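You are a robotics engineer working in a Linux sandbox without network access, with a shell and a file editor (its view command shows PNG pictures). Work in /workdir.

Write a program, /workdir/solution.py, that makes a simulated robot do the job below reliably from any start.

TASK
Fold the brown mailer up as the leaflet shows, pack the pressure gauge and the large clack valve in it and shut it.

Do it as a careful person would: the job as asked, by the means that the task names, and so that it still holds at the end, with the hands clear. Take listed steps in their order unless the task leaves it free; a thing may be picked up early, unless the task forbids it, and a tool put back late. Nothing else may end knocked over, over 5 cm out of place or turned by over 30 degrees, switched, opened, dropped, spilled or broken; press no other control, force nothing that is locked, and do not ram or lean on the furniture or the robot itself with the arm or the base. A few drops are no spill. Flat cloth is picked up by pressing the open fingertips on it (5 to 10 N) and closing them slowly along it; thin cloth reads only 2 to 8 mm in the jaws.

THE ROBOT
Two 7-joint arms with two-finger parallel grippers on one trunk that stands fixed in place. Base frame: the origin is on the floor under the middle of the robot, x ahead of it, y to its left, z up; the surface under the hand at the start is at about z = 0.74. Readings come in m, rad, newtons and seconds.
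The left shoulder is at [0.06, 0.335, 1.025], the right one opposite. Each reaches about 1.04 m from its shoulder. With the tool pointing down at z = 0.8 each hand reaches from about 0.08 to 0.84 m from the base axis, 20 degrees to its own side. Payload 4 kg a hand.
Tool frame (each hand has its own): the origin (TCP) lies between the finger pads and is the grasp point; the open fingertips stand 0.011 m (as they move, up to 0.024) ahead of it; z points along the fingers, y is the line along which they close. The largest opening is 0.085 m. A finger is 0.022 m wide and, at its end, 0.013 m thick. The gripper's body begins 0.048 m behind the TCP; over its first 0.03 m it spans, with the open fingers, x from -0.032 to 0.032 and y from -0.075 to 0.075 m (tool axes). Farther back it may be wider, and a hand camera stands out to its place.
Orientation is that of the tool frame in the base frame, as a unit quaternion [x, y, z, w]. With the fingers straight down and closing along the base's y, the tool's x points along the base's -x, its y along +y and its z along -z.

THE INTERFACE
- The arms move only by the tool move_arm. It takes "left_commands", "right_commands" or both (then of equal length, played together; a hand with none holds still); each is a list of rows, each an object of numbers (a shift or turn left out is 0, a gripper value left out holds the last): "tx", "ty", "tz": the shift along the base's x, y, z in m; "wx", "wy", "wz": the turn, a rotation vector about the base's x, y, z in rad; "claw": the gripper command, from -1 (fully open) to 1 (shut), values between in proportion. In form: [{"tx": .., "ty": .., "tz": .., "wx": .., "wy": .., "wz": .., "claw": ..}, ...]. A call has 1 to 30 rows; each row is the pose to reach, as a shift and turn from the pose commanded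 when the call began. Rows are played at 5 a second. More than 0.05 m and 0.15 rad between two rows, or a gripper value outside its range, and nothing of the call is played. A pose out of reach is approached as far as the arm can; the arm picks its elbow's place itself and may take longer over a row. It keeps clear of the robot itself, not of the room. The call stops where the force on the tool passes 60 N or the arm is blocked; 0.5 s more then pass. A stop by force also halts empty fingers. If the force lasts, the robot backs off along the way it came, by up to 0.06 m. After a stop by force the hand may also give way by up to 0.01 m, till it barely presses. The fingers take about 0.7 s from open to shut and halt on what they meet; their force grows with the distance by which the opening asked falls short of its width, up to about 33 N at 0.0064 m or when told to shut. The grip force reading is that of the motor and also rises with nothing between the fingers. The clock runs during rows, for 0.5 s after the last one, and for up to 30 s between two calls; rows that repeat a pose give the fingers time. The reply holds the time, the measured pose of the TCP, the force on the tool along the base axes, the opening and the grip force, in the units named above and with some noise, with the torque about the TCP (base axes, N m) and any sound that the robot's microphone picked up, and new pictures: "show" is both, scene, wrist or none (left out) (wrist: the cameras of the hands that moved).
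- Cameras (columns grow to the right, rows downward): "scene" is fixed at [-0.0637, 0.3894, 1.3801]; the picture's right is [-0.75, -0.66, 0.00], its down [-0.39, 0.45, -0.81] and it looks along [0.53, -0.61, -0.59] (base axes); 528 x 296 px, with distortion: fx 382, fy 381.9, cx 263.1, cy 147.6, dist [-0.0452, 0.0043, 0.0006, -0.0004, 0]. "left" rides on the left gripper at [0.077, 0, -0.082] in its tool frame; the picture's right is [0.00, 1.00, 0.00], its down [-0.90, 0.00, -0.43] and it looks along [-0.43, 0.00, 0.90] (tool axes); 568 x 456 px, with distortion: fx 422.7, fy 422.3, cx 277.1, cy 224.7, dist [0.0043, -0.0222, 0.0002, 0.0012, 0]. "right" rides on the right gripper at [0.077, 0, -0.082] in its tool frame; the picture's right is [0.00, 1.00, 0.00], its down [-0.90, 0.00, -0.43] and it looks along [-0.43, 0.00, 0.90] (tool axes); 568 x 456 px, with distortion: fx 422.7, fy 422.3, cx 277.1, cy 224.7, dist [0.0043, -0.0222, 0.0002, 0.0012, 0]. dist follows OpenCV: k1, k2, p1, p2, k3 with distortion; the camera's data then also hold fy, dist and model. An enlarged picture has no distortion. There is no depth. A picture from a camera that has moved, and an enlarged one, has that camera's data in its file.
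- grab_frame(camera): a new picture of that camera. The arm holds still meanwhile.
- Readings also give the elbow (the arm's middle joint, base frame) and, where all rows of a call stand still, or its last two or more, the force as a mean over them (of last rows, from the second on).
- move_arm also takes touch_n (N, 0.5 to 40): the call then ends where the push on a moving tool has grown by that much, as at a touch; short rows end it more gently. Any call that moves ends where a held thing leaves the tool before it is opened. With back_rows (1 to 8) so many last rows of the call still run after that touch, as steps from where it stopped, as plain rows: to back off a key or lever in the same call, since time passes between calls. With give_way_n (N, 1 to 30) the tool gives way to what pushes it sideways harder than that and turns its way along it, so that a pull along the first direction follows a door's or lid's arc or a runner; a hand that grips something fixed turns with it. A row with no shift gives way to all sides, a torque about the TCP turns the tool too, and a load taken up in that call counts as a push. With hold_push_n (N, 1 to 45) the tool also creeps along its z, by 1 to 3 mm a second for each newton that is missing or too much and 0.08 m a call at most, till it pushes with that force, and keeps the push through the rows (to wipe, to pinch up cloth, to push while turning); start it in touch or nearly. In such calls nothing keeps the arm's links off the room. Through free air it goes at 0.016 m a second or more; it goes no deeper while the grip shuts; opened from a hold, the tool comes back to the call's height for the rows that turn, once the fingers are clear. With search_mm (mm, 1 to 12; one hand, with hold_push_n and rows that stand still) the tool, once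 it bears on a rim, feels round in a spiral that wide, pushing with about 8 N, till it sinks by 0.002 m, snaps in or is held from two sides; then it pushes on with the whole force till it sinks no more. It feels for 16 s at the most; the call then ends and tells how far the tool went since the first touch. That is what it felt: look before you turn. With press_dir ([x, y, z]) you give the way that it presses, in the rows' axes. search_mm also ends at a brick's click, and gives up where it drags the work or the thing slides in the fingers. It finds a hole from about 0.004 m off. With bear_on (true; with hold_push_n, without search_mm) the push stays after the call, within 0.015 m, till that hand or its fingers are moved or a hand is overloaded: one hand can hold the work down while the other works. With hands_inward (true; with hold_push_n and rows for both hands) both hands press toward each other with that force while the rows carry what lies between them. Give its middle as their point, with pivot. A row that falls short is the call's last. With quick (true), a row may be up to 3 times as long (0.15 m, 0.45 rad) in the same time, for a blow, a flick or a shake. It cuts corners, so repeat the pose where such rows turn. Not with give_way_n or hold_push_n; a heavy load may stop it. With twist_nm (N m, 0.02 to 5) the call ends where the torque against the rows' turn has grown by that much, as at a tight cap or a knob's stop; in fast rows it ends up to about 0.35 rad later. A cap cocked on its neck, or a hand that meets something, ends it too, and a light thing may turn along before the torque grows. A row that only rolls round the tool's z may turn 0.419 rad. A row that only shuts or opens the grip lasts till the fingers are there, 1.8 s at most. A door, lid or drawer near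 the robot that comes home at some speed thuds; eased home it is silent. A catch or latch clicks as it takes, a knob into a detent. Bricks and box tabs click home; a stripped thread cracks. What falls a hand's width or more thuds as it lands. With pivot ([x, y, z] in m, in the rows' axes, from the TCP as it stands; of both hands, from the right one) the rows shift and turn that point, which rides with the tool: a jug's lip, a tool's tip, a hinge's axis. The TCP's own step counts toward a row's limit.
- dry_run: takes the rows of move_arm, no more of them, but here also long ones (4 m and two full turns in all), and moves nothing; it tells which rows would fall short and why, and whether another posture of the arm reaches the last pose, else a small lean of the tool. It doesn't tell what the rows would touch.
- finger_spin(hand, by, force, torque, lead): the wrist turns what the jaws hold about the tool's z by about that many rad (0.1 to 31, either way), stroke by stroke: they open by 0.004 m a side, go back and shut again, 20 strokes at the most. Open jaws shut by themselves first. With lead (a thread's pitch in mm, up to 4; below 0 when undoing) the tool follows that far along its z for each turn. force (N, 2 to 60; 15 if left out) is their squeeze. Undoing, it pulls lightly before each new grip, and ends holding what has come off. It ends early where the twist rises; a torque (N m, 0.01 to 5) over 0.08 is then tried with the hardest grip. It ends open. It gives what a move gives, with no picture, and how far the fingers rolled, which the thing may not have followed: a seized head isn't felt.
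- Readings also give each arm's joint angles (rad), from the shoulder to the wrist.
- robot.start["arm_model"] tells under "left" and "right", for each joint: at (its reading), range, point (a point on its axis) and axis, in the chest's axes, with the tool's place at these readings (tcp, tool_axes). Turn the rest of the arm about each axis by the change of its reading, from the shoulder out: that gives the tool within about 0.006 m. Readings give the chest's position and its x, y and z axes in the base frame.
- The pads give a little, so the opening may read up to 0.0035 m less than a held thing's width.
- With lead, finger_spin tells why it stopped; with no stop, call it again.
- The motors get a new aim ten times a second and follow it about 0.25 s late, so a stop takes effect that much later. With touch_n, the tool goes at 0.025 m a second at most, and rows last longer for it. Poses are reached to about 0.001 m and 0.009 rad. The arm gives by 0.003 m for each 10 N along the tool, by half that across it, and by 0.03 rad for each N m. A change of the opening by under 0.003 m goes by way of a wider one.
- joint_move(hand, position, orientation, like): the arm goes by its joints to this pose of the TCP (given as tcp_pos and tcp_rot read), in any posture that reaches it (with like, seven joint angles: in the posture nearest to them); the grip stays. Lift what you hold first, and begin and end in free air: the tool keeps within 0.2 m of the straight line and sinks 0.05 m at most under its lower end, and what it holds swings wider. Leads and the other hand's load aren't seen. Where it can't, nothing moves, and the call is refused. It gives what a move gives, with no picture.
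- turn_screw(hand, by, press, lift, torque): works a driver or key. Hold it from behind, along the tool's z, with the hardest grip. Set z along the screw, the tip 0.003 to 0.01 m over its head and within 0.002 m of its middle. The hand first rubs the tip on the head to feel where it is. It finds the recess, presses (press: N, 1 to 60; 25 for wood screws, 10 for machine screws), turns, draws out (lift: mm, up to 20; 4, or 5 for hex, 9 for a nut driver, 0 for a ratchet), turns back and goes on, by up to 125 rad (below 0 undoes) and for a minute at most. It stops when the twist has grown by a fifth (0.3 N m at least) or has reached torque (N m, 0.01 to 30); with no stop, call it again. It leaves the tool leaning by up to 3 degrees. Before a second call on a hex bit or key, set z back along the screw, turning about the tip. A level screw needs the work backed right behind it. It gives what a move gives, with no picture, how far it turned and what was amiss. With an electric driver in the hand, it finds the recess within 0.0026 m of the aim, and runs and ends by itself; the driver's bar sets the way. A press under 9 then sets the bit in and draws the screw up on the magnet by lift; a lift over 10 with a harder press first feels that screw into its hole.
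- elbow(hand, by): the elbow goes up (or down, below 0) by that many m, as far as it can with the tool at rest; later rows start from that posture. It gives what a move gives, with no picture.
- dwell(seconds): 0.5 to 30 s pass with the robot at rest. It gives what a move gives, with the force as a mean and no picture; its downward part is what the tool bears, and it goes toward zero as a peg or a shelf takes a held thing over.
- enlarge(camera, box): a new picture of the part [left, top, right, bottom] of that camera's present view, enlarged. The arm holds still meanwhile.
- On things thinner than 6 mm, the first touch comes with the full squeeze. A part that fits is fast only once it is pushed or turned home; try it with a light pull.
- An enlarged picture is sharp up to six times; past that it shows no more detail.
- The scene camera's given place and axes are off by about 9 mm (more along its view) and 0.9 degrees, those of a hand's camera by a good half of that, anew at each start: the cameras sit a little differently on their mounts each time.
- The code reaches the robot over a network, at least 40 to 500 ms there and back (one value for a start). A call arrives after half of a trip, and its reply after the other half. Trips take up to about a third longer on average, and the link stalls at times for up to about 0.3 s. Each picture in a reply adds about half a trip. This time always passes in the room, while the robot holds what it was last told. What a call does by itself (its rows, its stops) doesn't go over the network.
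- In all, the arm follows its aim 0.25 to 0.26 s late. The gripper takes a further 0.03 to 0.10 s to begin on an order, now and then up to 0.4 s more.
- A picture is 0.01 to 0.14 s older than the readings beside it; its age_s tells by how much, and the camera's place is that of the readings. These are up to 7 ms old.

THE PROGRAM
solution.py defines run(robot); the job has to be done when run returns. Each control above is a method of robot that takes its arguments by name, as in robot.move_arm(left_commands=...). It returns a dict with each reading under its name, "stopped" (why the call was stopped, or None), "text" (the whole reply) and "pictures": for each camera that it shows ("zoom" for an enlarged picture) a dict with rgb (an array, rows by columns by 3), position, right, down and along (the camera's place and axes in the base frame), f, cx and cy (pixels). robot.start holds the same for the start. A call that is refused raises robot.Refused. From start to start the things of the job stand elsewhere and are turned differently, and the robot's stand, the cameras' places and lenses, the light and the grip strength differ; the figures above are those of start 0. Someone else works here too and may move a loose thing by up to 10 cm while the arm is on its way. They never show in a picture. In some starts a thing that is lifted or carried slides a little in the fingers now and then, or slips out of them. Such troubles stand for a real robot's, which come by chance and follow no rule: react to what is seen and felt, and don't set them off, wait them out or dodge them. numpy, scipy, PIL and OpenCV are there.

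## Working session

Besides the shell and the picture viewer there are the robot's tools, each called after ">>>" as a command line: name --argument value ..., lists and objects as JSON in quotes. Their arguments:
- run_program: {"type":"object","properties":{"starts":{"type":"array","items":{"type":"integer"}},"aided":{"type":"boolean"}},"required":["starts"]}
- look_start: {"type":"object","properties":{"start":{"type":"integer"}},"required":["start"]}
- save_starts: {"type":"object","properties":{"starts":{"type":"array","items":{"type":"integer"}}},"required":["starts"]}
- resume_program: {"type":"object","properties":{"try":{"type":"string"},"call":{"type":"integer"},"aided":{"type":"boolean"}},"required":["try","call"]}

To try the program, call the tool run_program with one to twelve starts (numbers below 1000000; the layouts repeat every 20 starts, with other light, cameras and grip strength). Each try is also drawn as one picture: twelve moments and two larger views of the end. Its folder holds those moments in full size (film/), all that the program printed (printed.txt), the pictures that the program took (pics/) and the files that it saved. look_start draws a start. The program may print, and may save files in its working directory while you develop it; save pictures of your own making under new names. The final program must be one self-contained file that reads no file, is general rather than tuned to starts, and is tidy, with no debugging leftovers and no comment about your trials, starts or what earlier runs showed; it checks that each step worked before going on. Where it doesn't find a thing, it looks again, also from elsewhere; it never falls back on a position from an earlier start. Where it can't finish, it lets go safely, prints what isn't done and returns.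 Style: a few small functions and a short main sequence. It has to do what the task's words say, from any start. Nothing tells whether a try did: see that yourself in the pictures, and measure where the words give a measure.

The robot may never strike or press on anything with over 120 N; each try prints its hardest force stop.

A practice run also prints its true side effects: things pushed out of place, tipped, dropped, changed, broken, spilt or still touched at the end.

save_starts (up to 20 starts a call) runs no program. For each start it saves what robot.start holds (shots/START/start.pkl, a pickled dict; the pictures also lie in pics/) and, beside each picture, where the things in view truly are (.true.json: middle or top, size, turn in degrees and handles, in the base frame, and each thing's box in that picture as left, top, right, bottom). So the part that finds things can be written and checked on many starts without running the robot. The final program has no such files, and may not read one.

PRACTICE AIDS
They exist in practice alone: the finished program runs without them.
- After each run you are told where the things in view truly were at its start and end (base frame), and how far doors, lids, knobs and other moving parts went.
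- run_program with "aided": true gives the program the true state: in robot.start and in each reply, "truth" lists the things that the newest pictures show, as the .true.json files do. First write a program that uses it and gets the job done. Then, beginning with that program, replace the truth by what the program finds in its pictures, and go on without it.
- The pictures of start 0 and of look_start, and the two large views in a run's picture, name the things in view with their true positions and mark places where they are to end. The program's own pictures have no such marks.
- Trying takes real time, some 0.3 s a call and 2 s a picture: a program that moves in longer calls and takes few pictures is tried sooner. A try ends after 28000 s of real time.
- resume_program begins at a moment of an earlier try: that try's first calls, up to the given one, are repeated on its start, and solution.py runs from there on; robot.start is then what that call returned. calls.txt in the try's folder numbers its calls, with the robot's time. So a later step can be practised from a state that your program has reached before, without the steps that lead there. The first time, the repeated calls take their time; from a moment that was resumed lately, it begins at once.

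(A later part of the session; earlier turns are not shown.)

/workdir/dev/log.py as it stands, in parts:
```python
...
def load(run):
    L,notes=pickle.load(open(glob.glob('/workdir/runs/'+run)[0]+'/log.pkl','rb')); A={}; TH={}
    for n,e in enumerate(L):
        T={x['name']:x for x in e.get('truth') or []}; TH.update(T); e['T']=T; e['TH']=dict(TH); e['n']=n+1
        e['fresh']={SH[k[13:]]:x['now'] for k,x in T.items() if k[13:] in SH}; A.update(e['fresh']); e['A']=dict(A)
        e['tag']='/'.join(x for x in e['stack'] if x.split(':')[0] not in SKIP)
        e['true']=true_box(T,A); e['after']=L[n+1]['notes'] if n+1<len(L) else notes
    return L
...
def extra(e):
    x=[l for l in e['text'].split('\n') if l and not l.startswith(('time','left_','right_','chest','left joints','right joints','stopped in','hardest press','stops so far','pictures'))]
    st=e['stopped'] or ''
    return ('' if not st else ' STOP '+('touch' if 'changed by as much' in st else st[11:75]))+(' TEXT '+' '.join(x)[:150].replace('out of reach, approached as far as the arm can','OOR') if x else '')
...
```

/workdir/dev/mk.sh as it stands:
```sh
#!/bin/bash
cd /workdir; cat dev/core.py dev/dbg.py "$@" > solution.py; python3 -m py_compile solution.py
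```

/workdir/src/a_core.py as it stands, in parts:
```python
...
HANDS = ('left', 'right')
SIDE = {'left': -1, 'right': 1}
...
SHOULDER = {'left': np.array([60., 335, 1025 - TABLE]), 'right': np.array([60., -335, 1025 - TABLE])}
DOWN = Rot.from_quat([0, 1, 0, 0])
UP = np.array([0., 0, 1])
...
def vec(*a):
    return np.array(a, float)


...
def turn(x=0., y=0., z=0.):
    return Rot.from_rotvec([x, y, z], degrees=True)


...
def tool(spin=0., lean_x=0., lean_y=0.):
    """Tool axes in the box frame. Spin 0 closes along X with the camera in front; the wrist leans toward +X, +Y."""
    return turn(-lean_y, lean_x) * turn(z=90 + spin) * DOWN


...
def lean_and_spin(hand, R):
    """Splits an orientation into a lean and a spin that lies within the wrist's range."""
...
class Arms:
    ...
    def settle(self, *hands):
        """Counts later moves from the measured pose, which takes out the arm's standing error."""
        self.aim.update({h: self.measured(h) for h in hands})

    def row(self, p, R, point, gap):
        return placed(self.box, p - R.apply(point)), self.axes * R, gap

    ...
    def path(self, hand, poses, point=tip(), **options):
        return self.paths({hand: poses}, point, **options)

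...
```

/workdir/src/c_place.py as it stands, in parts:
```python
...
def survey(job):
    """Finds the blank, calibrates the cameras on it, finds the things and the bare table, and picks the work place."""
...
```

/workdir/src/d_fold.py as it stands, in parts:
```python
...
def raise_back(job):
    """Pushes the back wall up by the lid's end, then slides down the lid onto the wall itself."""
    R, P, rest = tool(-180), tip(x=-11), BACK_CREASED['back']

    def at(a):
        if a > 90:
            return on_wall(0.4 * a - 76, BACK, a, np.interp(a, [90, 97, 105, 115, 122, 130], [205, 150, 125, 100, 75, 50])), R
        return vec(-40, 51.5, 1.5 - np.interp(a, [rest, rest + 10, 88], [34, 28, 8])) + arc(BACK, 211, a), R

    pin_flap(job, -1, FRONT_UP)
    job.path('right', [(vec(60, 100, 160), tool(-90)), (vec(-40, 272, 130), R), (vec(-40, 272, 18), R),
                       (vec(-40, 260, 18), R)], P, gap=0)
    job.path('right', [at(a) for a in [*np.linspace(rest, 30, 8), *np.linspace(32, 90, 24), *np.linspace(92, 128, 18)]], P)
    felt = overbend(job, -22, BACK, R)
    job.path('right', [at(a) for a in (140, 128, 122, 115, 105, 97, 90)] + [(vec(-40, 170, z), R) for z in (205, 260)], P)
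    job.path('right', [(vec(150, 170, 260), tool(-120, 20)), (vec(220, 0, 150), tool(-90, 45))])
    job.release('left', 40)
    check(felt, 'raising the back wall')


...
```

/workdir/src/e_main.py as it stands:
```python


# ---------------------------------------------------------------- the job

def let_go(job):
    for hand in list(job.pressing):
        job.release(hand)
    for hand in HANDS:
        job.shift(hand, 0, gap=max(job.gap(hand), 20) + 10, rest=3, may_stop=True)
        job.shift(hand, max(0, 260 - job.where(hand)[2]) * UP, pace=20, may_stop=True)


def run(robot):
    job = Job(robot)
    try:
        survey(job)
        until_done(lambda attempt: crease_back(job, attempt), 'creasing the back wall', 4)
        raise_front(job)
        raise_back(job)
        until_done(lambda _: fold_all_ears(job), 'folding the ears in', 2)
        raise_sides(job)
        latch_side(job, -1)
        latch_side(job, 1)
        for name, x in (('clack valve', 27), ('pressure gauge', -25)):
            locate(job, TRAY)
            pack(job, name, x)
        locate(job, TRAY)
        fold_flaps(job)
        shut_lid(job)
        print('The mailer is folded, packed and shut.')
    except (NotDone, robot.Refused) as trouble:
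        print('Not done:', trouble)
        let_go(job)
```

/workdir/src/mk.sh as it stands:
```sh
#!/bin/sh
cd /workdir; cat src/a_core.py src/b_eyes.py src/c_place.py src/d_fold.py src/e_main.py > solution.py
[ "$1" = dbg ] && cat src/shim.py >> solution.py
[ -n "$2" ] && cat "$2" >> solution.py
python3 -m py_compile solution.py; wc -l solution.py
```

```bash
cd /workdir; cat > dev/joints.py <<'EOF'
import sys; sys.path.insert(0,'/workdir/dev')
from log import *
L=load(sys.argv[1]); a,b=map(int,sys.argv[2].split('-'))
for e in L[a-1:b]:
    o='%d %s'%(e['n'],e['tag'][-30:])
    for h in HANDS:
        p=1000*vec(*e[h+'_tcp_pos']); R=Rot.from_quat(e[h+'_tcp_rot'])
        o+=' | %s %s sp%.0f j%s el%s'%(h[0],np.round(p).astype(int),lean_and_spin(h,R)[2],np.round(e[h+'_joint angles'],1),np.round(1000*vec(*e[h+'_elbow'])).astype(int))
    print(o,extra(e)[:200])
EOF
python3 dev/joints.py 065_start22 1-12; python3 dev/joints.py 065_start33 7-12; python3 dev/joints.py 065_start34 4-16; python3 - <<'EOF'
import pickle
s=pickle.load(open('/workdir/shots/0/start.pkl','rb'))
for h in ('left','right'):
    m=s['arm_model'][h]; print(h, m)
EOF
```

```text
1 ey:479/find_blank:471/look:457 | l [ 451   83 1090] sp0 j[ 0.3  0.4 -0.5  1.3  0.2  1.5  2.4] el[ 217  296 1416] | r [ 465 -428 1091] sp0 j[ 0.5  0.4  1.1  1.5 -0.3  1.5 -2.5] el[ 198 -258 1416] 
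2 ey:479/find_blank:471/look:458 | l [ 301  131 1090] sp0 j[ 0.2  0.  -0.5  1.7  0.   1.4  2.4] el[  66  335 1445] | r [ 299 -268 1091] sp0 j[ 1.7  0.6  2.3  1.9 -0.5  1.7 -2.4] el[  52  -74 1358] 
3 ey:479/find_blank:471/look:459 | l [ 301  131 1090] sp0 j[ 0.2  0.  -0.5  1.7  0.   1.4  2.4] el[  66  335 1445] | r [ 299 -268 1091] sp0 j[ 1.6  0.6  2.3  1.9 -0.5  1.7 -2.4] el[  57  -74 1359] 
4 ey:479/find_blank:471/look:457 | l [ 300  130 1091] sp0 j[ 0.2  0.  -0.5  1.7  0.   1.4  2.4] el[  66  336 1444] | r [ 299 -268 1091] sp0 j[ 1.6  0.6  2.3  1.9 -0.5  1.7 -2.4] el[  56  -74 1358] 
5 ey:479/find_blank:471/look:458 | l [ 520  127 1090] sp0 j[ 0.2  0.5 -0.4  1.1  0.2  1.6  2.6] el[ 261  302 1396] | r [ 522 -272 1091] sp-4 j[ 0.9  0.7  1.6  1.3 -0.7  1.8 -2.7] el[ 256 -124 1339] 
6 ey:479/find_blank:471/look:459 | l [ 519  127 1091] sp0 j[ 0.2  0.5 -0.4  1.1  0.2  1.6  2.6] el[ 258  302 1397] | r [ 522 -272 1091] sp-4 j[ 0.9  0.7  1.6  1.3 -0.7  1.8 -2.7] el[ 252 -123 1336] 
7 survey:480/look:457 | l [ 519  127 1091] sp0 j[ 0.2  0.5 -0.4  1.1  0.2  1.6  2.6] el[ 258  302 1397] | r [ 522 -272 1091] sp-4 j[ 0.9  0.7  1.6  1.3 -0.7  1.8 -2.7] el[ 252 -123 1336] 
8 survey:480/look:458 | l [ 335 -102 1030] sp0 j[ 0.4  0.9 -1.5  1.2  0.9  1.7  1.5] el[ 365  204 1285] | r [ 334 -444 1030] sp-34 j[ 0.9  0.6  2.   1.9 -0.5  1.5 -2.5] el[ 214 -160 1378] 
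9 survey:480/look:459 | l [ 335 -101 1031] sp0 j[ 0.4  0.9 -1.5  1.2  0.9  1.7  1.5] el[ 367  205 1286] | r [ 335 -444 1030] sp-34 j[ 0.9  0.6  2.   1.9 -0.5  1.5 -2.5] el[ 211 -159 1375] 
10 survey:480/look:457 | l [ 335 -101 1031] sp0 j[ 0.4  0.9 -1.5  1.2  0.9  1.7  1.5] el[ 367  205 1286] | r [ 335 -444 1032] sp-34 j[ 0.9  0.6  2.   1.9 -0.5  1.5 -2.5] el[ 214 -156 1375] 
11 survey:480/look:458 | l [ 353 -102 1033] sp36 j[ 0.4  0.9 -1.4  1.2  0.9  1.7  1. ] el[ 354  211 1298] | r [ 352 -443 1032] sp-62 j[ 0.9  0.6  1.9  1.9 -0.6  1.5 -3.1] el[ 229 -158 1370]  TEXT right hand OOR: row 6 (row 6: the arm would meet the other arm; short by 0.005 m and 0.122 rad)
12 let_go:1033 | l [ 353 -101 1033] sp36 j[ 0.4  0.9 -1.4  1.2  0.9  1.7  1. ] el[ 354  211 1298] | r [ 352 -443 1032] sp-62 j[ 0.9  0.6  1.9  1.9 -0.6  1.5 -3.1] el[ 229 -158 1370] 
7 survey:480/look:457 | l [ 520  129 1091] sp0 j[ 0.5  0.5  0.1  1.1 -0.   1.6  2.8] el[ 230  252 1401] | r [ 520 -270 1091] sp-4 j[ 0.9  0.7  1.6  1.3 -0.7  1.8 -2.7] el[ 248 -120 1339] 
8 survey:480/look:458 | l [ 308  -78 1031] sp0 j[ 1.   0.4 -0.   1.4  0.   1.4  2.1] el[ 156  189 1410] | r [ 307 -419 1031] sp-30 j[ 1.1  0.5  2.1  2.  -0.4  1.4 -2.6] el[ 165 -141 1385] 
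9 survey:480/look:459 | l [ 308  -78 1031] sp0 j[ 1.   0.4 -0.   1.4  0.   1.4  2.1] el[ 156  189 1410] | r [ 307 -419 1031] sp-30 j[ 1.1  0.5  2.1  2.  -0.4  1.4 -2.6] el[ 165 -141 1385] 
10 survey:480/look:457 | l [ 308  -78 1031] sp0 j[ 1.   0.4 -0.   1.4  0.   1.4  2.1] el[ 156  189 1410] | r [ 307 -419 1031] sp-30 j[ 1.1  0.5  2.1  2.  -0.4  1.4 -2.6] el[ 165 -141 1385] 
11 survey:480/look:458 | l [ 327  -80 1031] sp35 j[ 1.1  0.4  0.1  1.3 -0.1  1.4  1.6] el[ 150  170 1402] | r [ 328 -420 1031] sp-62 j[ 1.   0.6  2.   2.  -0.5  1.5 -3.1] el[ 198 -135 1371]  TEXT right hand OOR: row 6 (row 6: the arm would meet the other arm; short by 0.003 m and 0.087 rad)
12 let_go:1033 | l [ 327  -79 1032] sp35 j[ 1.1  0.4  0.1  1.3 -0.1  1.4  1.6] el[ 150  173 1405] | r [ 328 -419 1031] sp-62 j[ 1.   0.6  2.   2.  -0.5  1.5 -3.1] el[ 198 -135 1373] 
4 ey:479/find_blank:471/look:457 | l [ 300  129 1091] sp0 j[ 0.1  0.  -0.6  1.7  0.   1.4  2.4] el[  68  334 1448] | r [ 303 -272 1092] sp0 j[-0.5 -0.2 -0.6  1.8 -0.1  1.4  3.1] el[  -7 -304 1440] 
5 ey:479/find_blank:471/look:458 | l [ 518  131 1094] sp0 j[ 0.1  0.5 -0.5  1.1  0.2  1.6  2.6] el[ 258  307 1395] | r [ 518 -267 1091] sp-4 j[-0.2  0.4 -0.6  1.3  0.2  1.5  2.7] el[ 221 -376 1408] 
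6 ey:479/find_blank:471/look:459 | l [ 518  131 1094] sp0 j[ 0.1  0.5 -0.5  1.1  0.2  1.6  2.6] el[ 257  307 1397] | r [ 517 -267 1091] sp-4 j[-0.2  0.4 -0.6  1.3  0.2  1.5  2.7] el[ 221 -371 1410] 
7 survey:480/look:457 | l [ 518  131 1094] sp0 j[ 0.1  0.5 -0.5  1.1  0.2  1.6  2.6] el[ 258  308 1395] | r [ 517 -267 1091] sp-4 j[-0.2  0.4 -0.6  1.3  0.2  1.5  2.7] el[ 221 -371 1410] 
8 survey:480/look:458 | l [ 422   53 1032] sp0 j[ 0.3  0.4 -0.5  1.4  0.2  1.3  2.3] el[ 220  283 1410] | r [ 420 -288 1032] sp-5 j[-0.4  0.2 -0.6  1.7  0.1  1.3  2.8] el[ 133 -369 1438] 
9 survey:480/look:459 | l [ 422   52 1031] sp0 j[ 0.3  0.4 -0.5  1.4  0.2  1.3  2.3] el[ 224  286 1411] | r [ 420 -288 1032] sp-5 j[-0.4  0.2 -0.6  1.7  0.1  1.3  2.8] el[ 134 -366 1437] 
10 survey:480/look:457 | l [ 422   52 1031] sp0 j[ 0.3  0.4 -0.5  1.4  0.2  1.3  2.3] el[ 222  287 1408] | r [ 420 -288 1032] sp-5 j[-0.4  0.2 -0.6  1.7  0.1  1.3  2.8] el[ 133 -366 1440] 
11 survey:480/look:458 | l [ 515   48 1030] sp174 j[ 0.6  0.6  0.2  1.2 -0.1  1.4 -0.4] el[ 244  200 1378] | r [ 519 -291 1031] sp-180 j[ 0.1  0.4 -0.   1.4  0.   1.3 -0.1] el[ 217 -325 1412] 
12 survey:480/look:458 | l [ 519   50 1029] sp180 j[ 0.7  0.6  0.2  1.1 -0.1  1.4 -0.5] el[ 246  198 1379] | r [ 518 -291 1030] sp-180 j[ 0.1  0.4 -0.   1.4  0.   1.3 -0.1] el[ 217 -325 1412] 
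13 survey:480/look:459 | l [ 519   50 1029] sp180 j[ 0.7  0.6  0.2  1.1 -0.1  1.4 -0.5] el[ 246  198 1379] | r [ 518 -291 1030] sp-180 j[ 0.1  0.4 -0.   1.4  0.   1.3 -0.1] el[ 217 -325 1412] 
14 survey:480/look:457 | l [ 519   50 1029] sp180 j[ 0.7  0.6  0.2  1.1 -0.1  1.4 -0.5] el[ 246  198 1379] | r [ 518 -291 1030] sp-180 j[ 0.1  0.4 -0.   1.4  0.   1.3 -0.1] el[ 217 -325 1412] 
15 survey:480/look:458 | l [477  50 952] sp250 j[ 0.9  0.6  0.5  1.5 -0.3  1.2 -1.6] el[ 208  161 1381] | r [ 480 -289  951] sp-250 j[ 0.2  0.4  0.2  1.7 -0.1  1.1 -1.2] el[ 210 -300 1415] 
16 survey:480/look:459 | l [477  50 953] sp250 j[ 0.9  0.6  0.5  1.5 -0.3  1.2 -1.6] el[ 207  163 1378] | r [ 480 -289  952] sp-250 j[ 0.2  0.4  0.2  1.7 -0.1  1.1 -1.2] el[ 208 -302 1420] 
left {'at': [0.0199, 0.25953, -0.5147, 1.50831, 0.12915, 1.40796, 2.59984], 'range': [[-3.05433, 3.05433], [-2.19911, 2.19911], [-3.05433, 3.05433], [0.03491, 2.53073], [-3.05433, 3.05433], [-2.04204, 2.04204], [-3.05433, 3.05433]], 'point': [[0.06, 0.33, -0.1284], [0.0601, 0.3354, 0.0], [0.1142, 0.3407, 0.2033], [0.165, 0.3341, 0.4075], [0.3382, 0.2227, 0.3744], [0.4277, 0.1687, 0.3572], [0.4276, 0.1687, 0.1897]], 'axis': [[0.0, 0.0, -1.0], [0.0198, 0.9998, 0.0], [0.2565, -0.0051, 0.9665], [0.4929, 0.8609, -0.1263], [0.8458, -0.5082, -0.1625], [0.5151, 0.8571, 0.0009], [0.0001, 0.0009, -1.0]], 'slides': [False, False, False, False, False, False, False], 'tcp': [0.4276, 0.1689, 0.0477], 'tool_axes': [[-1.0, -0.0006, -0.0001], [-0.0006, 1.0, 0.0009], [0.0001, 0.0009, -1.0]]}
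right {'at': [-0.72466, 0.85469, -1.51582, 1.41581, 0.85539, 1.63066, 2.4487], 'range': [[-3.05433, 3.05433], [-2.19911, 2.19911], [-3.05433, 3.05433], [0.03491, 2.53073], [-3.05433, 3.05433], [-2.04204, 2.04204], [-3.05433, 3.05433]], 'point': [[0.06, -0.33, -0.1284], [0.0564, -0.334, 0.0], [0.171, -0.444, 0.1381], [0.2869, -0.5462, 0.281], [0.4441, -0.4102, 0.2984], [0.5253, -0.3425, 0.3048], [0.5253, -0.3423, 0.1374]], 'axis': [[0.0, 0.0, 1.0], [0.6629, 0.7487, 0.0], [-0.5648, 0.5, -0.6565], [-0.4544, 0.4757, 0.7532], [-0.7678, -0.6378, -0.0604], [-0.6389, 0.7693, -0.0003], [-0.0006, -0.0001, 1.0]], 'slides': [False, False, False, False, False, False, False], 'tcp': [0.5254, -0.3423, -0.0047], 'tool_axes': [[-1.0, -0.0002, -0.0006], [-0.0002, 1.0, 0.0001], [0.0006, 0.0001, -1.0]]}
```

```bash
cd /workdir; ls shots; python3 - <<'EOF'
import pickle,glob,numpy as np
for f in sorted(glob.glob('/workdir/shots/*/start.pkl'),key=lambda f:int(f.split('/')[-2])):
    s=pickle.load(open(f,'rb'))
    print(f.split('/')[-2],*['| %s %s %s el%s'%(h[0],np.round(s[h+'_tcp_pos'],2),np.round(s[h+'_joint angles'],1),np.round(s[h+'_elbow'],2)) for h in('left','right')])
EOF
for r in 22 24 25 26 33 34 37 38; do python3 dev/joints.py 065_start$r 1-2 | cut -c1-220; done
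```

```text
0
1
10
11
12
13
14
15
16
17
18
19
2
3
4
5
6
7
8
9
0 | l [0.43 0.17 1.07] [ 0.   0.3 -0.5  1.5  0.1  1.4  2.6] el[0.16 0.33 1.43] | r [ 0.53 -0.34  1.02] [-0.7  0.9 -1.5  1.4  0.9  1.6  2.4] el[ 0.29 -0.54  1.31]
1 | l [0.52 0.29 1.  ] [-0.5  0.7 -1.1  1.5  0.6  1.4  2.5] el[0.27 0.47 1.36] | r [ 0.52 -0.17  1.03] [-0.1  0.5 -0.7  1.3  0.3  1.4  2.5] el[ 0.27 -0.35  1.39]
2 | l [0.54 0.02 1.07] [ 0.4  0.7 -0.3  0.8  0.2  1.7  2.5] el[0.3  0.22 1.35] | r [ 0.42 -0.41  1.08] [ 0.7  0.2  1.2  1.6 -0.2  1.4 -2.6] el[ 0.14 -0.27  1.43]
3 | l [0.5  0.21 1.06] [-0.1  0.4 -0.5  1.4  0.2  1.4  2.7] el[0.22 0.35 1.41] | r [ 0.5  -0.22  1.05] [-0.4  0.6 -1.1  1.4  0.5  1.5  2.5] el[ 0.26 -0.42  1.38]
4 | l [0.54 0.09 0.99] [ 0.2  0.6 -0.4  1.2  0.2  1.3  2.5] el[0.3  0.28 1.37] | r [ 0.49 -0.41  1.  ] [ 0.5  0.5  1.1  1.6 -0.5  1.3 -2.5] el[ 0.24 -0.23  1.39]
5 | l [0.46 0.28 1.06] [-0.7  0.4 -1.2  1.5  0.4  1.4  2.6] el[0.2  0.45 1.4 ] | r [ 0.52 -0.16  0.99] [-0.1  0.6 -0.8  1.4  0.4  1.3  2.4] el[ 0.29 -0.36  1.38]
6 | l [0.45 0.08 1.07] [ 0.3  0.4 -0.4  1.3  0.1  1.5  2.5] el[0.21 0.28 1.42] | r [ 0.54 -0.4   1.  ] [ 0.4  0.6  0.9  1.4 -0.5  1.4 -2.6] el[ 0.28 -0.25  1.38]
7 | l [0.49 0.23 1.06] [-0.5  0.6 -1.2  1.4  0.5  1.5  2.4] el[0.26 0.44 1.38] | r [ 0.5  -0.21  1.04] [-0.3  0.5 -1.   1.4  0.4  1.4  2.5] el[ 0.25 -0.4   1.39]
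8 | l [0.46 0.3  1.06] [-0.4  0.3 -0.6  1.6  0.2  1.4  2.9] el[0.16 0.38 1.43] | r [ 0.52 -0.17  1.02] [-0.1  0.5 -0.7  1.4  0.3  1.4  2.5] el[ 0.27 -0.36  1.39]
9 | l [0.51 0.2  1.04] [-0.1  0.5 -0.7  1.4  0.3  1.4  2.6] el[0.24 0.36 1.4 ] | r [ 0.47 -0.27  1.07] [-0.7  0.6 -1.4  1.5  0.5  1.6  2.5] el[ 0.23 -0.47  1.38]
10 | l [0.5  0.22 0.99] [-0.5  0.7 -1.3  1.5  0.7  1.4  2.3] el[0.3  0.46 1.35] | r [ 0.51 -0.19  1.02] [-0.2  0.6 -0.9  1.4  0.4  1.4  2.5] el[ 0.27 -0.39  1.38]
11 | l [0.43 0.15 1.06] [ 0.   0.3 -0.6  1.5  0.2  1.4  2.5] el[0.19 0.34 1.43] | r [ 0.49 -0.23  1.05] [-0.5  0.6 -1.2  1.4  0.5  1.5  2.4] el[ 0.26 -0.43  1.38]
12 | l [0.53 0.13 1.02] [ 0.1  0.6 -0.5  1.3  0.3  1.4  2.5] el[0.28 0.31 1.38] | r [ 0.49 -0.23  1.03] [-0.4  0.6 -1.2  1.5  0.5  1.5  2.4] el[ 0.27 -0.44  1.38]
13 | l [0.38 0.02 0.99] [ 0.6  0.4 -0.3  1.6  0.1  1.2  2.2] el[0.2  0.25 1.41] | r [ 0.53 -0.53  1.03] [ 0.   0.6  0.8  1.3 -0.4  1.5 -2.4] el[ 0.29 -0.33  1.38]
14 | l [0.42 0.18 1.07] [ 0.   0.2 -0.5  1.6  0.1  1.4  2.6] el[0.15 0.33 1.43] | r [ 0.52 -0.15  1.01] [-0.   0.6 -0.7  1.3  0.4  1.4  2.5] el[ 0.28 -0.35  1.38]
15 | l [0.45 0.3  1.08] [-0.2  0.2 -0.4  1.5  0.1  1.4  3. ] el[0.15 0.36 1.44] | r [ 0.44 -0.14  1.06] [-0.   0.3 -0.7  1.5  0.2  1.4  2.5] el[ 0.2  -0.34  1.42]
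16 | l [0.45 0.43 1.05] [ 0.6  0.4  1.2  1.6 -0.4  1.4 -2.4] el[0.21 0.24 1.41] | r [ 0.45 -0.07  1.08] [ 0.4  0.4 -0.3  1.3  0.1  1.5  2.5] el[ 0.21 -0.27  1.41]
17 | l [0.43 0.18 1.08] [-0.2  0.3 -0.8  1.5  0.2  1.4  2.5] el[0.17 0.36 1.43] | r [ 0.52 -0.14  0.99] [ 0.   0.6 -0.6  1.4  0.3  1.3  2.5] el[ 0.28 -0.33  1.38]
18 | l [0.45 0.1  1.03] [ 0.1  0.4 -0.6  1.4  0.2  1.3  2.4] el[0.22 0.31 1.41] | r [ 0.51 -0.37  0.99] [ 0.7  0.7  1.3  1.6 -0.6  1.4 -2.4] el[ 0.27 -0.17  1.35]
19 | l [0.56 0.29 0.99] [-0.4  0.6 -0.8  1.4  0.4  1.3  2.7] el[0.28 0.42 1.37] | r [ 0.52 -0.16  0.98] [-0.1  0.6 -0.8  1.4  0.4  1.3  2.5] el[ 0.29 -0.36  1.38]
1 ey:479/find_blank:471/look:457 | l [ 451   83 1090] sp0 j[ 0.3  0.4 -0.5  1.3  0.2  1.5  2.4] el[ 217  296 1416] | r [ 465 -428 1091] sp0 j[ 0.5  0.4  1.1  1.5 -0.3  1.5 -2.5] el[ 198 -258 1416] 
2 ey:479/find_blank:471/look:458 | l [ 301  131 1090] sp0 j[ 0.2  0.  -0.5  1.7  0.   1.4  2.4] el[  66  335 1445] | r [ 299 -268 1091] sp0 j[ 1.7  0.6  2.3  1.9 -0.5  1.7 -2.4] el[  52  -74 1358] 
1 ey:479/find_blank:471/look:457 | l [ 452   78 1091] sp0 j[ 0.4  0.4 -0.3  1.2  0.1  1.5  2.5] el[ 207  279 1418] | r [ 537 -525 1091] sp0 j[ 0.   0.6  0.8  1.1 -0.4  1.6 -2.5] el[ 288 -338 1380] 
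2 ey:479/find_blank:471/look:458 | l [ 300  129 1092] sp0 j[ 0.3  0.  -0.4  1.7  0.   1.4  2.4] el[  67  332 1446] | r [ 299 -270 1091] sp0 j[ 1.6  0.6  2.3  1.9 -0.5  1.7 -2.4] el[  57  -74 1356] 
1 ey:479/find_blank:471/look:457 | l [ 474  266 1091] sp0 j[-0.2  0.3 -0.6  1.4  0.2  1.5  2.8] el[ 178  367 1427] | r [ 373  -46 1091] sp0 j[ 0.6  0.3 -0.2  1.4  0.1  1.5  2.4] el[ 154 -270 1432] 
2 ey:479/find_blank:471/look:458 | l [ 300  129 1092] sp0 j[-0.   0.  -0.7  1.7  0.   1.4  2.4] el[  70  341 1448] | r [ 299 -269 1091] sp0 j[ 0.3 -0.2  0.   1.9  0.   1.4  2.9] el[  -3 -356 1440] 
1 ey:479/find_blank:471/look:457 | l [ 372   42 1090] sp0 j[ 0.5  0.3 -0.3  1.4  0.1  1.5  2.3] el[ 160  276 1429] | r [ 520 -350 1090] sp0 j[ 0.6  0.5  1.1  1.3 -0.5  1.6 -2.7] el[ 233 -218 1390] 
2 ey:479/find_blank:471/look:458 | l [ 300  129 1090] sp0 j[ 0.4  0.  -0.3  1.7  0.   1.4  2.4] el[  66  335 1446] | r [ 299 -270 1091] sp0 j[ 1.9  0.4  2.3  1.9 -0.3  1.6 -2.7] el[   9 -150 1403] 
1 ey:479/find_blank:471/look:457 | l [ 375   23 1091] sp0 j[ 0.7  0.3 -0.   1.3  0.   1.5  2.4] el[ 152  248 1423] | r [ 496 -501 1092] sp0 j[ 0.1  0.4  0.8  1.3 -0.3  1.6 -2.5] el[ 240 -317 1407] 
2 ey:479/find_blank:471/look:458 | l [ 299  130 1090] sp0 j[ 0.7  0.  -0.   1.7  0.   1.4  2.4] el[  62  335 1447] | r [ 300 -270 1091] sp0 j[ 1.7  0.6  2.3  1.9 -0.5  1.7 -2.5] el[  49  -81 1368] 
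1 ey:479/find_blank:471/look:457 | l [ 429  163 1091] sp0 j[ 0.1  0.3 -0.5  1.4  0.1  1.5  2.6] el[ 165  328 1432] | r [ 512 -185 1092] sp0 j[-0.2  0.5 -0.8  1.2  0.4  1.6  2.5] el[ 256 -369 1395] 
2 ey:479/find_blank:471/look:458 | l [ 300  129 1090] sp0 j[ 0.1  0.  -0.6  1.7  0.   1.4  2.4] el[  68  334 1448] | r [ 302 -272 1092] sp0 j[-0.5 -0.2 -0.6  1.8 -0.1  1.4  3.1] el[  -8 -304 1437] 
1 ey:479/find_blank:471/look:457 | l [ 497  221 1092] sp0 j[-0.2  0.4 -0.8  1.3  0.3  1.5  2.6] el[ 223  378 1409] | r [ 520 -156 1091] sp0 j[-0.   0.5 -0.7  1.1  0.3  1.6  2.5] el[ 267 -343 1391] 
2 ey:479/find_blank:471/look:458 | l [ 300  129 1091] sp0 j[-0.2  0.  -0.9  1.7  0.   1.4  2.4] el[  72  342 1444] | r [ 300 -270 1090] sp0 j[-0.5 -0.2 -0.6  1.8 -0.1  1.4  3.1] el[ -12 -301 1437] 
1 ey:479/find_blank:471/look:457 | l [ 541   75 1093] sp0 j[ 0.3  0.6 -0.5  0.9  0.3  1.7  2.5] el[ 301  271 1366] | r [ 543 -309 1090] sp0 j[-0.5  0.6 -1.1  1.2  0.5  1.6  2.7] el[ 264 -451 1373] 
2 ey:479/find_blank:471/look:458 | l [ 301  127 1092] sp0 j[ 0.1  0.  -0.6  1.7  0.   1.4  2.4] el[  70  337 1442] | r [ 298 -270 1089] sp0 j[-0.5 -0.2 -0.6  1.8 -0.1  1.4  3.1] el[ -14 -302 1439] 
```

>>> save_starts --starts '[20,21,22,23,24,25,26,27,28,29,30,31,32,33,34,35,36,37,38,39]'

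```text
shots/20: start.pkl, pics/000_scene.true.json, pics/000_right.true.json, pics/000_left.true.json
shots/21: start.pkl, pics/000_scene.true.json, pics/000_right.true.json, pics/000_left.true.json
shots/22: start.pkl, pics/000_scene.true.json, pics/000_right.true.json, pics/000_left.true.json
shots/23: start.pkl, pics/000_scene.true.json, pics/000_right.true.json, pics/000_left.true.json
shots/24: start.pkl, pics/000_scene.true.json, pics/000_right.true.json, pics/000_left.true.json
shots/25: start.pkl, pics/000_scene.true.json, pics/000_right.true.json, pics/000_left.true.json
shots/26: start.pkl, pics/000_scene.true.json, pics/000_right.true.json, pics/000_left.true.json
shots/27: start.pkl, pics/000_scene.true.json, pics/000_right.true.json, pics/000_left.true.json
shots/28: start.pkl, pics/000_scene.true.json, pics/000_right.true.json, pics/000_left.true.json
shots/29: start.pkl, pics/000_scene.true.json, pics/000_right.true.json, pics/000_left.true.json
shots/30: start.pkl, pics/000_scene.true.json, pics/000_right.true.json, pics/000_left.true.json
shots/31: start.pkl, pics/000_scene.true.json, pics/000_right.true.json, pics/000_left.true.json
shots/32: start.pkl, pics/000_scene.true.json, pics/000_right.true.json, pics/000_left.true.json
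shots/33: start.pkl, pics/000_scene.true.json, pics/000_right.true.json, pics/000_left.true.json
shots/34: start.pkl, pics/000_scene.true.json, pics/000_right.true.json, pics/000_left.true.json
shots/35: start.pkl, pics/000_scene.true.json, pics/000_right.true.json, pics/000_left.true.json
shots/36: start.pkl, pics/000_scene.true.json, pics/000_right.true.json, pics/000_left.true.json
shots/37: start.pkl, pics/000_scene.true.json, pics/000_right.true.json, pics/000_left.true.json
shots/38: start.pkl, pics/000_scene.true.json, pics/000_right.true.json, pics/000_left.true.json
shots/39: start.pkl, pics/000_scene.true.json, pics/000_right.true.json, pics/000_left.true.json
```

```bash
cd /workdir; python3 - <<'EOF'
import json,glob,numpy as np,pickle
for n in range(20):
  for m in (n,n+20):
    T={}
    for c in ('scene','left','right'):
        j=json.load(open('shots/%d/pics/000_%s.true.json'%(m,c)))
        for t in (j if isinstance(j,list) else j.get('things',j)): T[t['name']]=t
    s=pickle.load(open('shots/%d/start.pkl'%m,'rb'))
    o='%2d'%m
    for k in T:
        if k in('brown mailer','pressure gauge','large clack valve') or 'leaf' in k: o+=' %s %s %.0f'%(k[:5],np.round(1000*np.array(T[k].get('centre',T[k].get('top')))).astype(int),T[k].get('yaw',0))
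    print(o,'j7',np.round([s['left_joint angles'][6],s['right_joint angles'][6]],1), [k for k in T if 'mailer' not in k and k not in('pressure gauge','large clack valve') and 'leaf' not in k])
EOF
```

```text
 0 brown [ 368 -149  741] -93 press [497  61 748] 55 large [482 149 749] -31 maile [ 773 -135  873] -90 j7 [2.6 2.4] ['whistle bowl', 'whistle disc']
20 brown [ 368 -149  741] -93 press [497  61 748] 55 large [482 149 749] -31 j7 [2.4 2.4] ['whistle bowl']
 1 brown [ 433 -122  741] -120 press [436 228 748] -113 large [585 238 749] -48 j7 [2.5 2.5] ['whistle bowl', 'whistle disc', 'whistle bell', 'copper washer']
21 brown [ 433 -122  741] -120 press [436 228 748] -113 large [585 238 749] -48 j7 [2.6 2.5] []
 2 brown [ 353 -259  741] -111 press [372  82 748] -174 large [431 149 749] 23 j7 [ 2.5 -2.6] ['whistle bowl']
22 brown [ 353 -259  741] -111 press [372  82 748] -174 large [431 149 749] 23 j7 [ 2.4 -2.5] ['whistle bowl', 'whistle disc', 'copper washer', 'whistle bell']
 3 brown [ 481 -114  741] -103 press [705 145 748] 177 large [428  94 749] -97 j7 [2.7 2.5] ['whistle disc', 'whistle bowl', 'copper washer']
23 brown [ 481 -114  741] -103 press [705 145 748] 177 large [428  94 749] -97 j7 [2.6 2.4] ['whistle bowl', 'whistle disc', 'copper washer']
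 4 brown [ 408 -259  741] -99 press [456 113 748] -128 large [393  26 749] -164 j7 [ 2.5 -2.5] ['whistle bowl', 'whistle bell']
24 brown [ 408 -259  741] -99 press [456 113 748] -128 large [393  26 749] -164 j7 [ 2.5 -2.4] ['green t-shirt', 'whistle bowl', 'whistle disc', 'whistle bell']
 5 brown [456   4 741] -120 press [401 263 748] -79 large [351 155 749] 26 j7 [2.6 2.4] ['whistle bowl', 'whistle disc']
25 brown [456   4 741] -120 press [401 263 748] -79 large [351 155 749] 26 j7 [2.8 2.4] ['whistle bowl', 'whistle disc', 'whistle bell']
 6 brown [ 345 -204  741] -68 press [505  29 748] 154 large [445 187 749] -87 maile [ 773 -165  873] -93 j7 [ 2.5 -2.6] ['green t-shirt']
26 brown [ 345 -204  741] -68 press [505  29 748] 154 large [445 187 749] -87 j7 [ 2.3 -2.6] []
 7 brown [ 451 -131  741] -124 press [351 188 748] -100 large [473 128 749] -153 j7 [2.4 2.5] ['whistle bowl', 'whistle disc', 'whistle bell', 'copper washer']
27 brown [ 451 -131  741] -124 press [351 188 748] -100 large [473 128 749] -153 j7 [2.6 2.6] ['whistle bowl', 'whistle disc', 'whistle bell', 'copper washer']
 8 brown [313 -96 741] -68 press [520 157 748] -45 large [390 278 749] 11 maile [ 773 -118  873] -91 j7 [2.9 2.5] ['whistle bowl', 'whistle disc', 'whistle bell', 'copper washer']
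28 brown [313 -96 741] -68 press [520 157 748] -45 large [390 278 749] 11 maile [ 773 -118  873] -91 j7 [2.7 2.5] ['whistle bowl', 'whistle disc', 'whistle bell']
 9 brown [ 440 -117  741] 144 press [433 112 748] -154 large [519  14 749] 178 j7 [2.6 2.5] ['whistle bowl', 'whistle disc', 'whistle bell', 'copper washer', 'valve bonnet', 'spacer sleeve']
29 brown [ 440 -117  741] 144 press [433 112 748] -154 large [519  14 749] 178 j7 [2.4 2.5] ['whistle disc', 'whistle bowl']
10 brown [ 492 -150  741] -96 press [338 173 748] 37 large [559 204 749] -147 j7 [2.3 2.5] ['whistle bowl', 'whistle disc']
30 brown [ 492 -150  741] -96 large [559 204 749] -147 j7 [2.6 2.4] ['whistle bowl']
11 brown [ 488 -144  741] -133 press [561 157 748] -107 large [509 282 749] -173 j7 [2.5 2.4] []
31 brown [ 488 -144  741] -133 press [561 157 748] -107 large [510 281 749] -173 j7 [2.5 2.6] []
12 brown [ 452 -174  741] -1 press [456 136 748] 130 large [314 161 749] -113 j7 [2.5 2.4] ['whistle bowl']
32 brown [ 452 -174  741] -1 press [456 136 748] 130 large [314 161 749] -113 j7 [2.5 2.5] []
13 brown [ 322 -256  741] -76 press [383  17 748] 147 large [477  -2 749] -37 j7 [ 2.2 -2.4] ['whistle disc', 'whistle bowl', 'green t-shirt']
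33 brown [ 322 -256  741] -76 press [383  17 748] 147 large [477  -2 749] -37 j7 [ 2.4 -2.5] ['whistle bowl', 'green t-shirt', 'whistle disc']
14 brown [494 -77 741] 164 press [422 115 748] -173 large [507 274 749] 156 j7 [2.6 2.5] []
34 brown [494 -78 741] 163 press [422 115 748] -173 large [507 274 749] 156 j7 [2.6 2.5] []
15 brown [470 -14 741] -147 press [364 204 748] -159 large [505 202 749] -108 j7 [3.  2.5] ['whistle bowl', 'whistle bell', 'whistle disc', 'copper washer']
35 brown [470 -14 741] -147 press [364 203 748] -159 large [505 201 749] -108 j7 [2.4 2.5] ['whistle bowl', 'whistle bell', 'spacer sleeve', 'copper washer', 'valve bonnet', 'acorn nut', 'whistle parts board']
16 brown [507  86 741] -159 large [415 283 749] -162 j7 [-2.4  2.5] ['whistle bowl', 'whistle bell', 'whistle disc', 'copper washer', 'valve bonnet', 'spacer sleeve', 'pivot pin', 'whistle parts board']
36 brown [507  86 741] -159 press [309 223 748] -138 large [415 283 749] -162 j7 [-2.5  2.3] ['whistle bell', 'whistle bowl', 'spacer sleeve', 'copper washer', 'valve bonnet', 'whistle disc', 'acorn nut', 'whistle parts board', 'pivot pin']
17 brown [461 -58 741] 178 press [380 209 748] -45 large [545 113 749] 165 j7 [2.5 2.5] []
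37 brown [461 -58 741] 178 press [380 209 748] -45 large [545 113 749] 165 j7 [2.6 2.5] ['whistle bowl', 'whistle disc', 'whistle bell', 'copper washer']
18 brown [ 506 -248  741] 6 press [479 139 748] -64 large [556 101 749] -138 j7 [ 2.4 -2.4] ['whistle bowl', 'whistle disc']
38 brown [ 506 -248  741] 6 press [479 139 748] -64 large [556 101 749] -138 j7 [2.4 2.6] ['whistle bowl']
19 brown [ 379 -126  741] -103 press [532 273 748] -160 large [506 150 749] 0 j7 [2.7 2.5] ['whistle bowl', 'whistle disc', 'whistle bell', 'copper washer']
39 brown [ 379 -126  741] -103 press [533 272 748] -160 large [506 150 749] 0 j7 [2.7 2.6] ['whistle bowl', 'whistle disc', 'whistle bell']
```

```bash
cd /workdir; cat > dev/leaf.py <<'EOF'
import sys; sys.path.insert(0,'/workdir/dev')
from log import *
for run in sys.argv[1:]:
  for r in sorted(glob.glob('/workdir/runs/'+run)):
    L=load(r.split('/')[-1]); last=None; ln=0
    print(r.split('/')[-1], 'box', np.round(L[min(len(L)-1,70)]['box']))
    for e in L:
        for k,t in e['T'].items():
            if 'leaf' in k:
                c=np.array([*(1000*np.array(t['centre'])),t['yaw']])
                if last is None or abs(c-last).max()>0.9: print('   ',ln,'->',e['n'],e['tag'],np.round(c,1),t.get('size') if last is None else ''); last=c
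                ln=e['n']
EOF
python3 dev/leaf.py '064_*' '065_start25' '065_start3[478]'
```

```text
064_start0 box [ 376. -126.  -91.]
    0 -> 5 survey:470/find_blank:462/look:449 [ 773. -135.  873.  -90.] [0.42, 0.193, 0.265]
    106 -> 107 raise_back:754 [ 774. -135.  873.  -90.] 
064_start1 box [ 424. -119.  -92.]
    0 -> 88 raise_back:754 [827. -90. 873. -90.] [0.42, 0.193, 0.265]
064_start12 box [ 380. -120.  -90.]
    0 -> 5 survey:470/find_blank:462/look:449 [ 774. -195.  873.  -89.] [0.42, 0.193, 0.265]
    126 -> 127 raise_back:754 [ 777. -195.  873.  -89.] 
064_start17 box [ 424. -117.  267.]
    0 -> 120 raise_back:754 [ 830. -122.  873.  -92.] [0.42, 0.193, 0.265]
064_start3 box [ 425. -119.  -92.]
    0 -> 98 raise_back:754 [ 922. -174.  873.  -87.] [0.42, 0.193, 0.265]
064_start9 box [ 420. -120.  270.]
065_start25 box [ 421. -118.  -91.]
    0 -> 108 raise_back:763 [ 831. -109.  873.  -89.] [0.42, 0.193, 0.265]
065_start34 box [ 420. -120.  270.]
    0 -> 118 raise_back:763 [830. -62. 873. -89.] [0.42, 0.193, 0.265]
065_start37 box [ 422. -119.  -92.]
    0 -> 113 raise_back:763 [ 830. -122.  873.  -92.] [0.42, 0.193, 0.265]
065_start38 box [ 420. -120.  -90.]
    0 -> 1 survey:479/find_blank:471/look:457 [ 823. -259.  873.  -93.] [0.42, 0.193, 0.265]
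```

```bash
cd /workdir; ls runs/065_start37 runs/065_start37/film | head -40; grep -i -r leaflet runs/065_start37/*.txt runs/065_start25/*.txt | cut -c1-400 | head; python3 dev/log.py 065_start37 'raise_back' | cut -c1-200
```

```text
runs/065_start37:
calls.txt
film
film.png
log.pkl
pics
printed.txt
solution.py

runs/065_start37/film:
00_0s.png
01_30s.png
02_76s.png
03_102s.png
04_135s.png
05_210s.png
06_264s.png
07_334s.png
08_420s.png
09_531s.png
10_659s.png
11_785s.png
107 t309 raise_back:762/pin_flap:689/pin:676/hold:194 L -145,0,19.5 g80.3 f-1,0,0 | lfe=-12 rfe=-12 F=86 B=15 box1,3,0.8
108 t311 hold:195 L -145,0,10.7 g80.3 f0,1,0 e0,0,8 | box1,3,0.7 STOP touch
109 t313 hold:197 L -144,0,9.4 g83.2 f-2,-1,35 e2,-1,-2 | box1,3,0.7
110 t315 look:457 R 54,-95,207.5 g0.1 f0,0,0 | box1,3,0.8
111 t316 look:458 R 173,-33,221.3 g85.1 f0,0,0 | box1,3,0.7
112 t317 look:459 R 173,-33,221.3 g85.1 f0,-1,0 | box1,3,0.7 FIT 0.47 err -0.2,-0.2,-0.5 FIT 0.50 err -0.2,-0.3,-0.4 FIT 0.47 err -0.2,-0.0,-0.6
113 t325 raise_back:763 R -40,283,129.6 g0.3 f1,0,0 |
114 t327 raise_back:763 R -39,276,21.3 g0.3 f0,8,3 e1,5,3 | B=17
115 t334 raise_back:765 R -41,82,202.2 g0.3 f0,1,-1 | T=3 L=10 B=77 box0,-2,-0.3
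116 t338 raise_back:765 R -26,26,50.8 g0.3 f0,-7,12 e-1,-3,4 | L=1 B=126 T=1 box0,-2,-0.3
117 t340 overbend:728 R -23,25,33.1 g0.3 f0,3,13 e-1,5,5 | B=140 lbe=-6 rbe=-6
118 t342 overbend:731 R -23,23,31.0 g0.3 f1,4,16 e-1,5,7 | B=143 lbe=-12 rbe=-12
119 t350 dwell:190 L -144,-3,9.3 g83.3 f-3,-2,35 R -23,21,27.8 g0.3 f-1,3,10 | B=148 lbe=-28 rbe=-28 box0,-2,-0.3
120 t354 raise_back:767 R -41,182,259.5 g0.3 f0,-1,0 | lbe=-12 B=87
121 t358 raise_back:768 R 220,1,150.5 g0.3 f0,0,1 |
122 t359 release:202 L -147,-2,24.7 g83.3 f0,1,0 e-2,1,-29 | STOP row 4 (left hand): the held thing left the tool; the commanded p
123 t360 release:202 L -143,-4,53.3 g80.2 f0,0,1 |
124 t362 release:204 L -173,-5,93.4 g80.2 f-1,0,0 | rbe=-12
```

View /workdir/runs/065_start37/film.png

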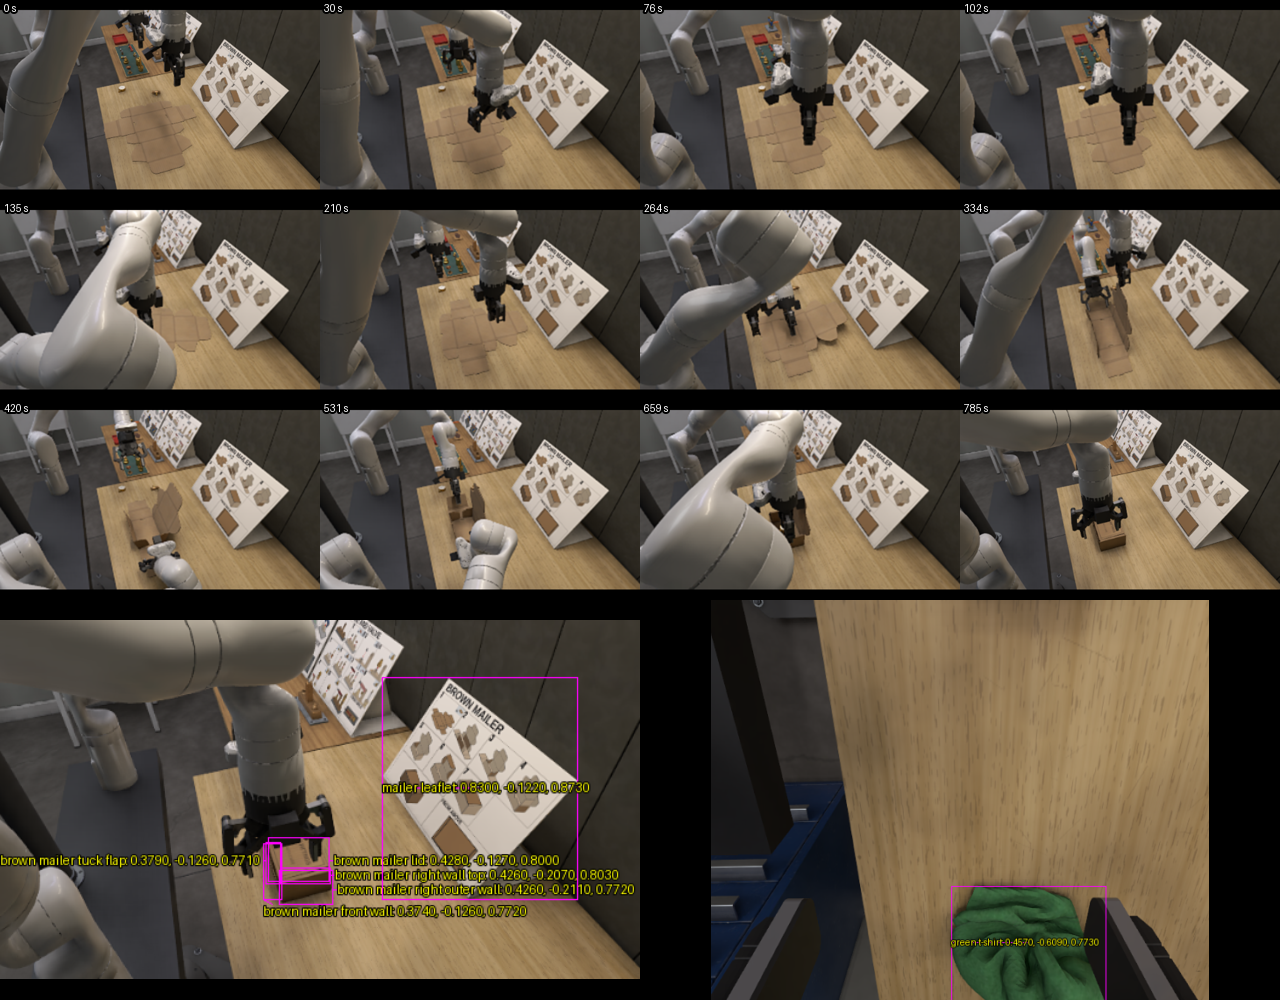

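```bash
cd /workdir; python3 - <<'EOF'
import re
p='src/a_core.py'; s=open(p).read()
s=s.replace('''    def row(self, p, R, point, gap):''','''    def unwind(self):
        """Gives the arms a posture with the elbows up, from which each wrist is free to spin its own way round."""
        for hand, s in SIDE.items():
            self.reply = self.robot.joint_move(hand=hand, position=[0.45, -0.28 * s, 1.09], like=POSTURE,
                                               orientation=list((turn(z=-30 * s) * DOWN).as_quat()))
        self.settle(*HANDS)

    def row(self, p, R, point, gap):''')
s=s.replace('''DOWN = Rot''','''POSTURE = [-0.2, 0.3, -0.4, 1.5, 0.1, 1.4, 2.4]
DOWN = Rot''')
open(p,'w').write(s)
p='src/e_main.py'; s=open(p).read()
s=s.replace('''        survey(job)
''','''        job.unwind()
        survey(job)
''')
open(p,'w').write(s)
p='src/d_fold.py'; s=open(p).read()
s=s.replace('''    job.path('right', [(vec(60, 100, 160), tool(-90)), (vec(-40, 272, 130), R), (vec(-40, 272, 18), R),
                       (vec(-40, 260, 18), R)], P, gap=0)''','''    job.path('right', [(vec(60, 100, 160), tool(-90)), *[(vec(-40, 274, z), tool(-180, 0, -8)) for z in (130, 18)],
                       (vec(-40, 260, 18), R)], P, gap=0)''')
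open(p,'w').write(s)
EOF
src/mk.sh dbg
```

```text
1105 solution.py
```

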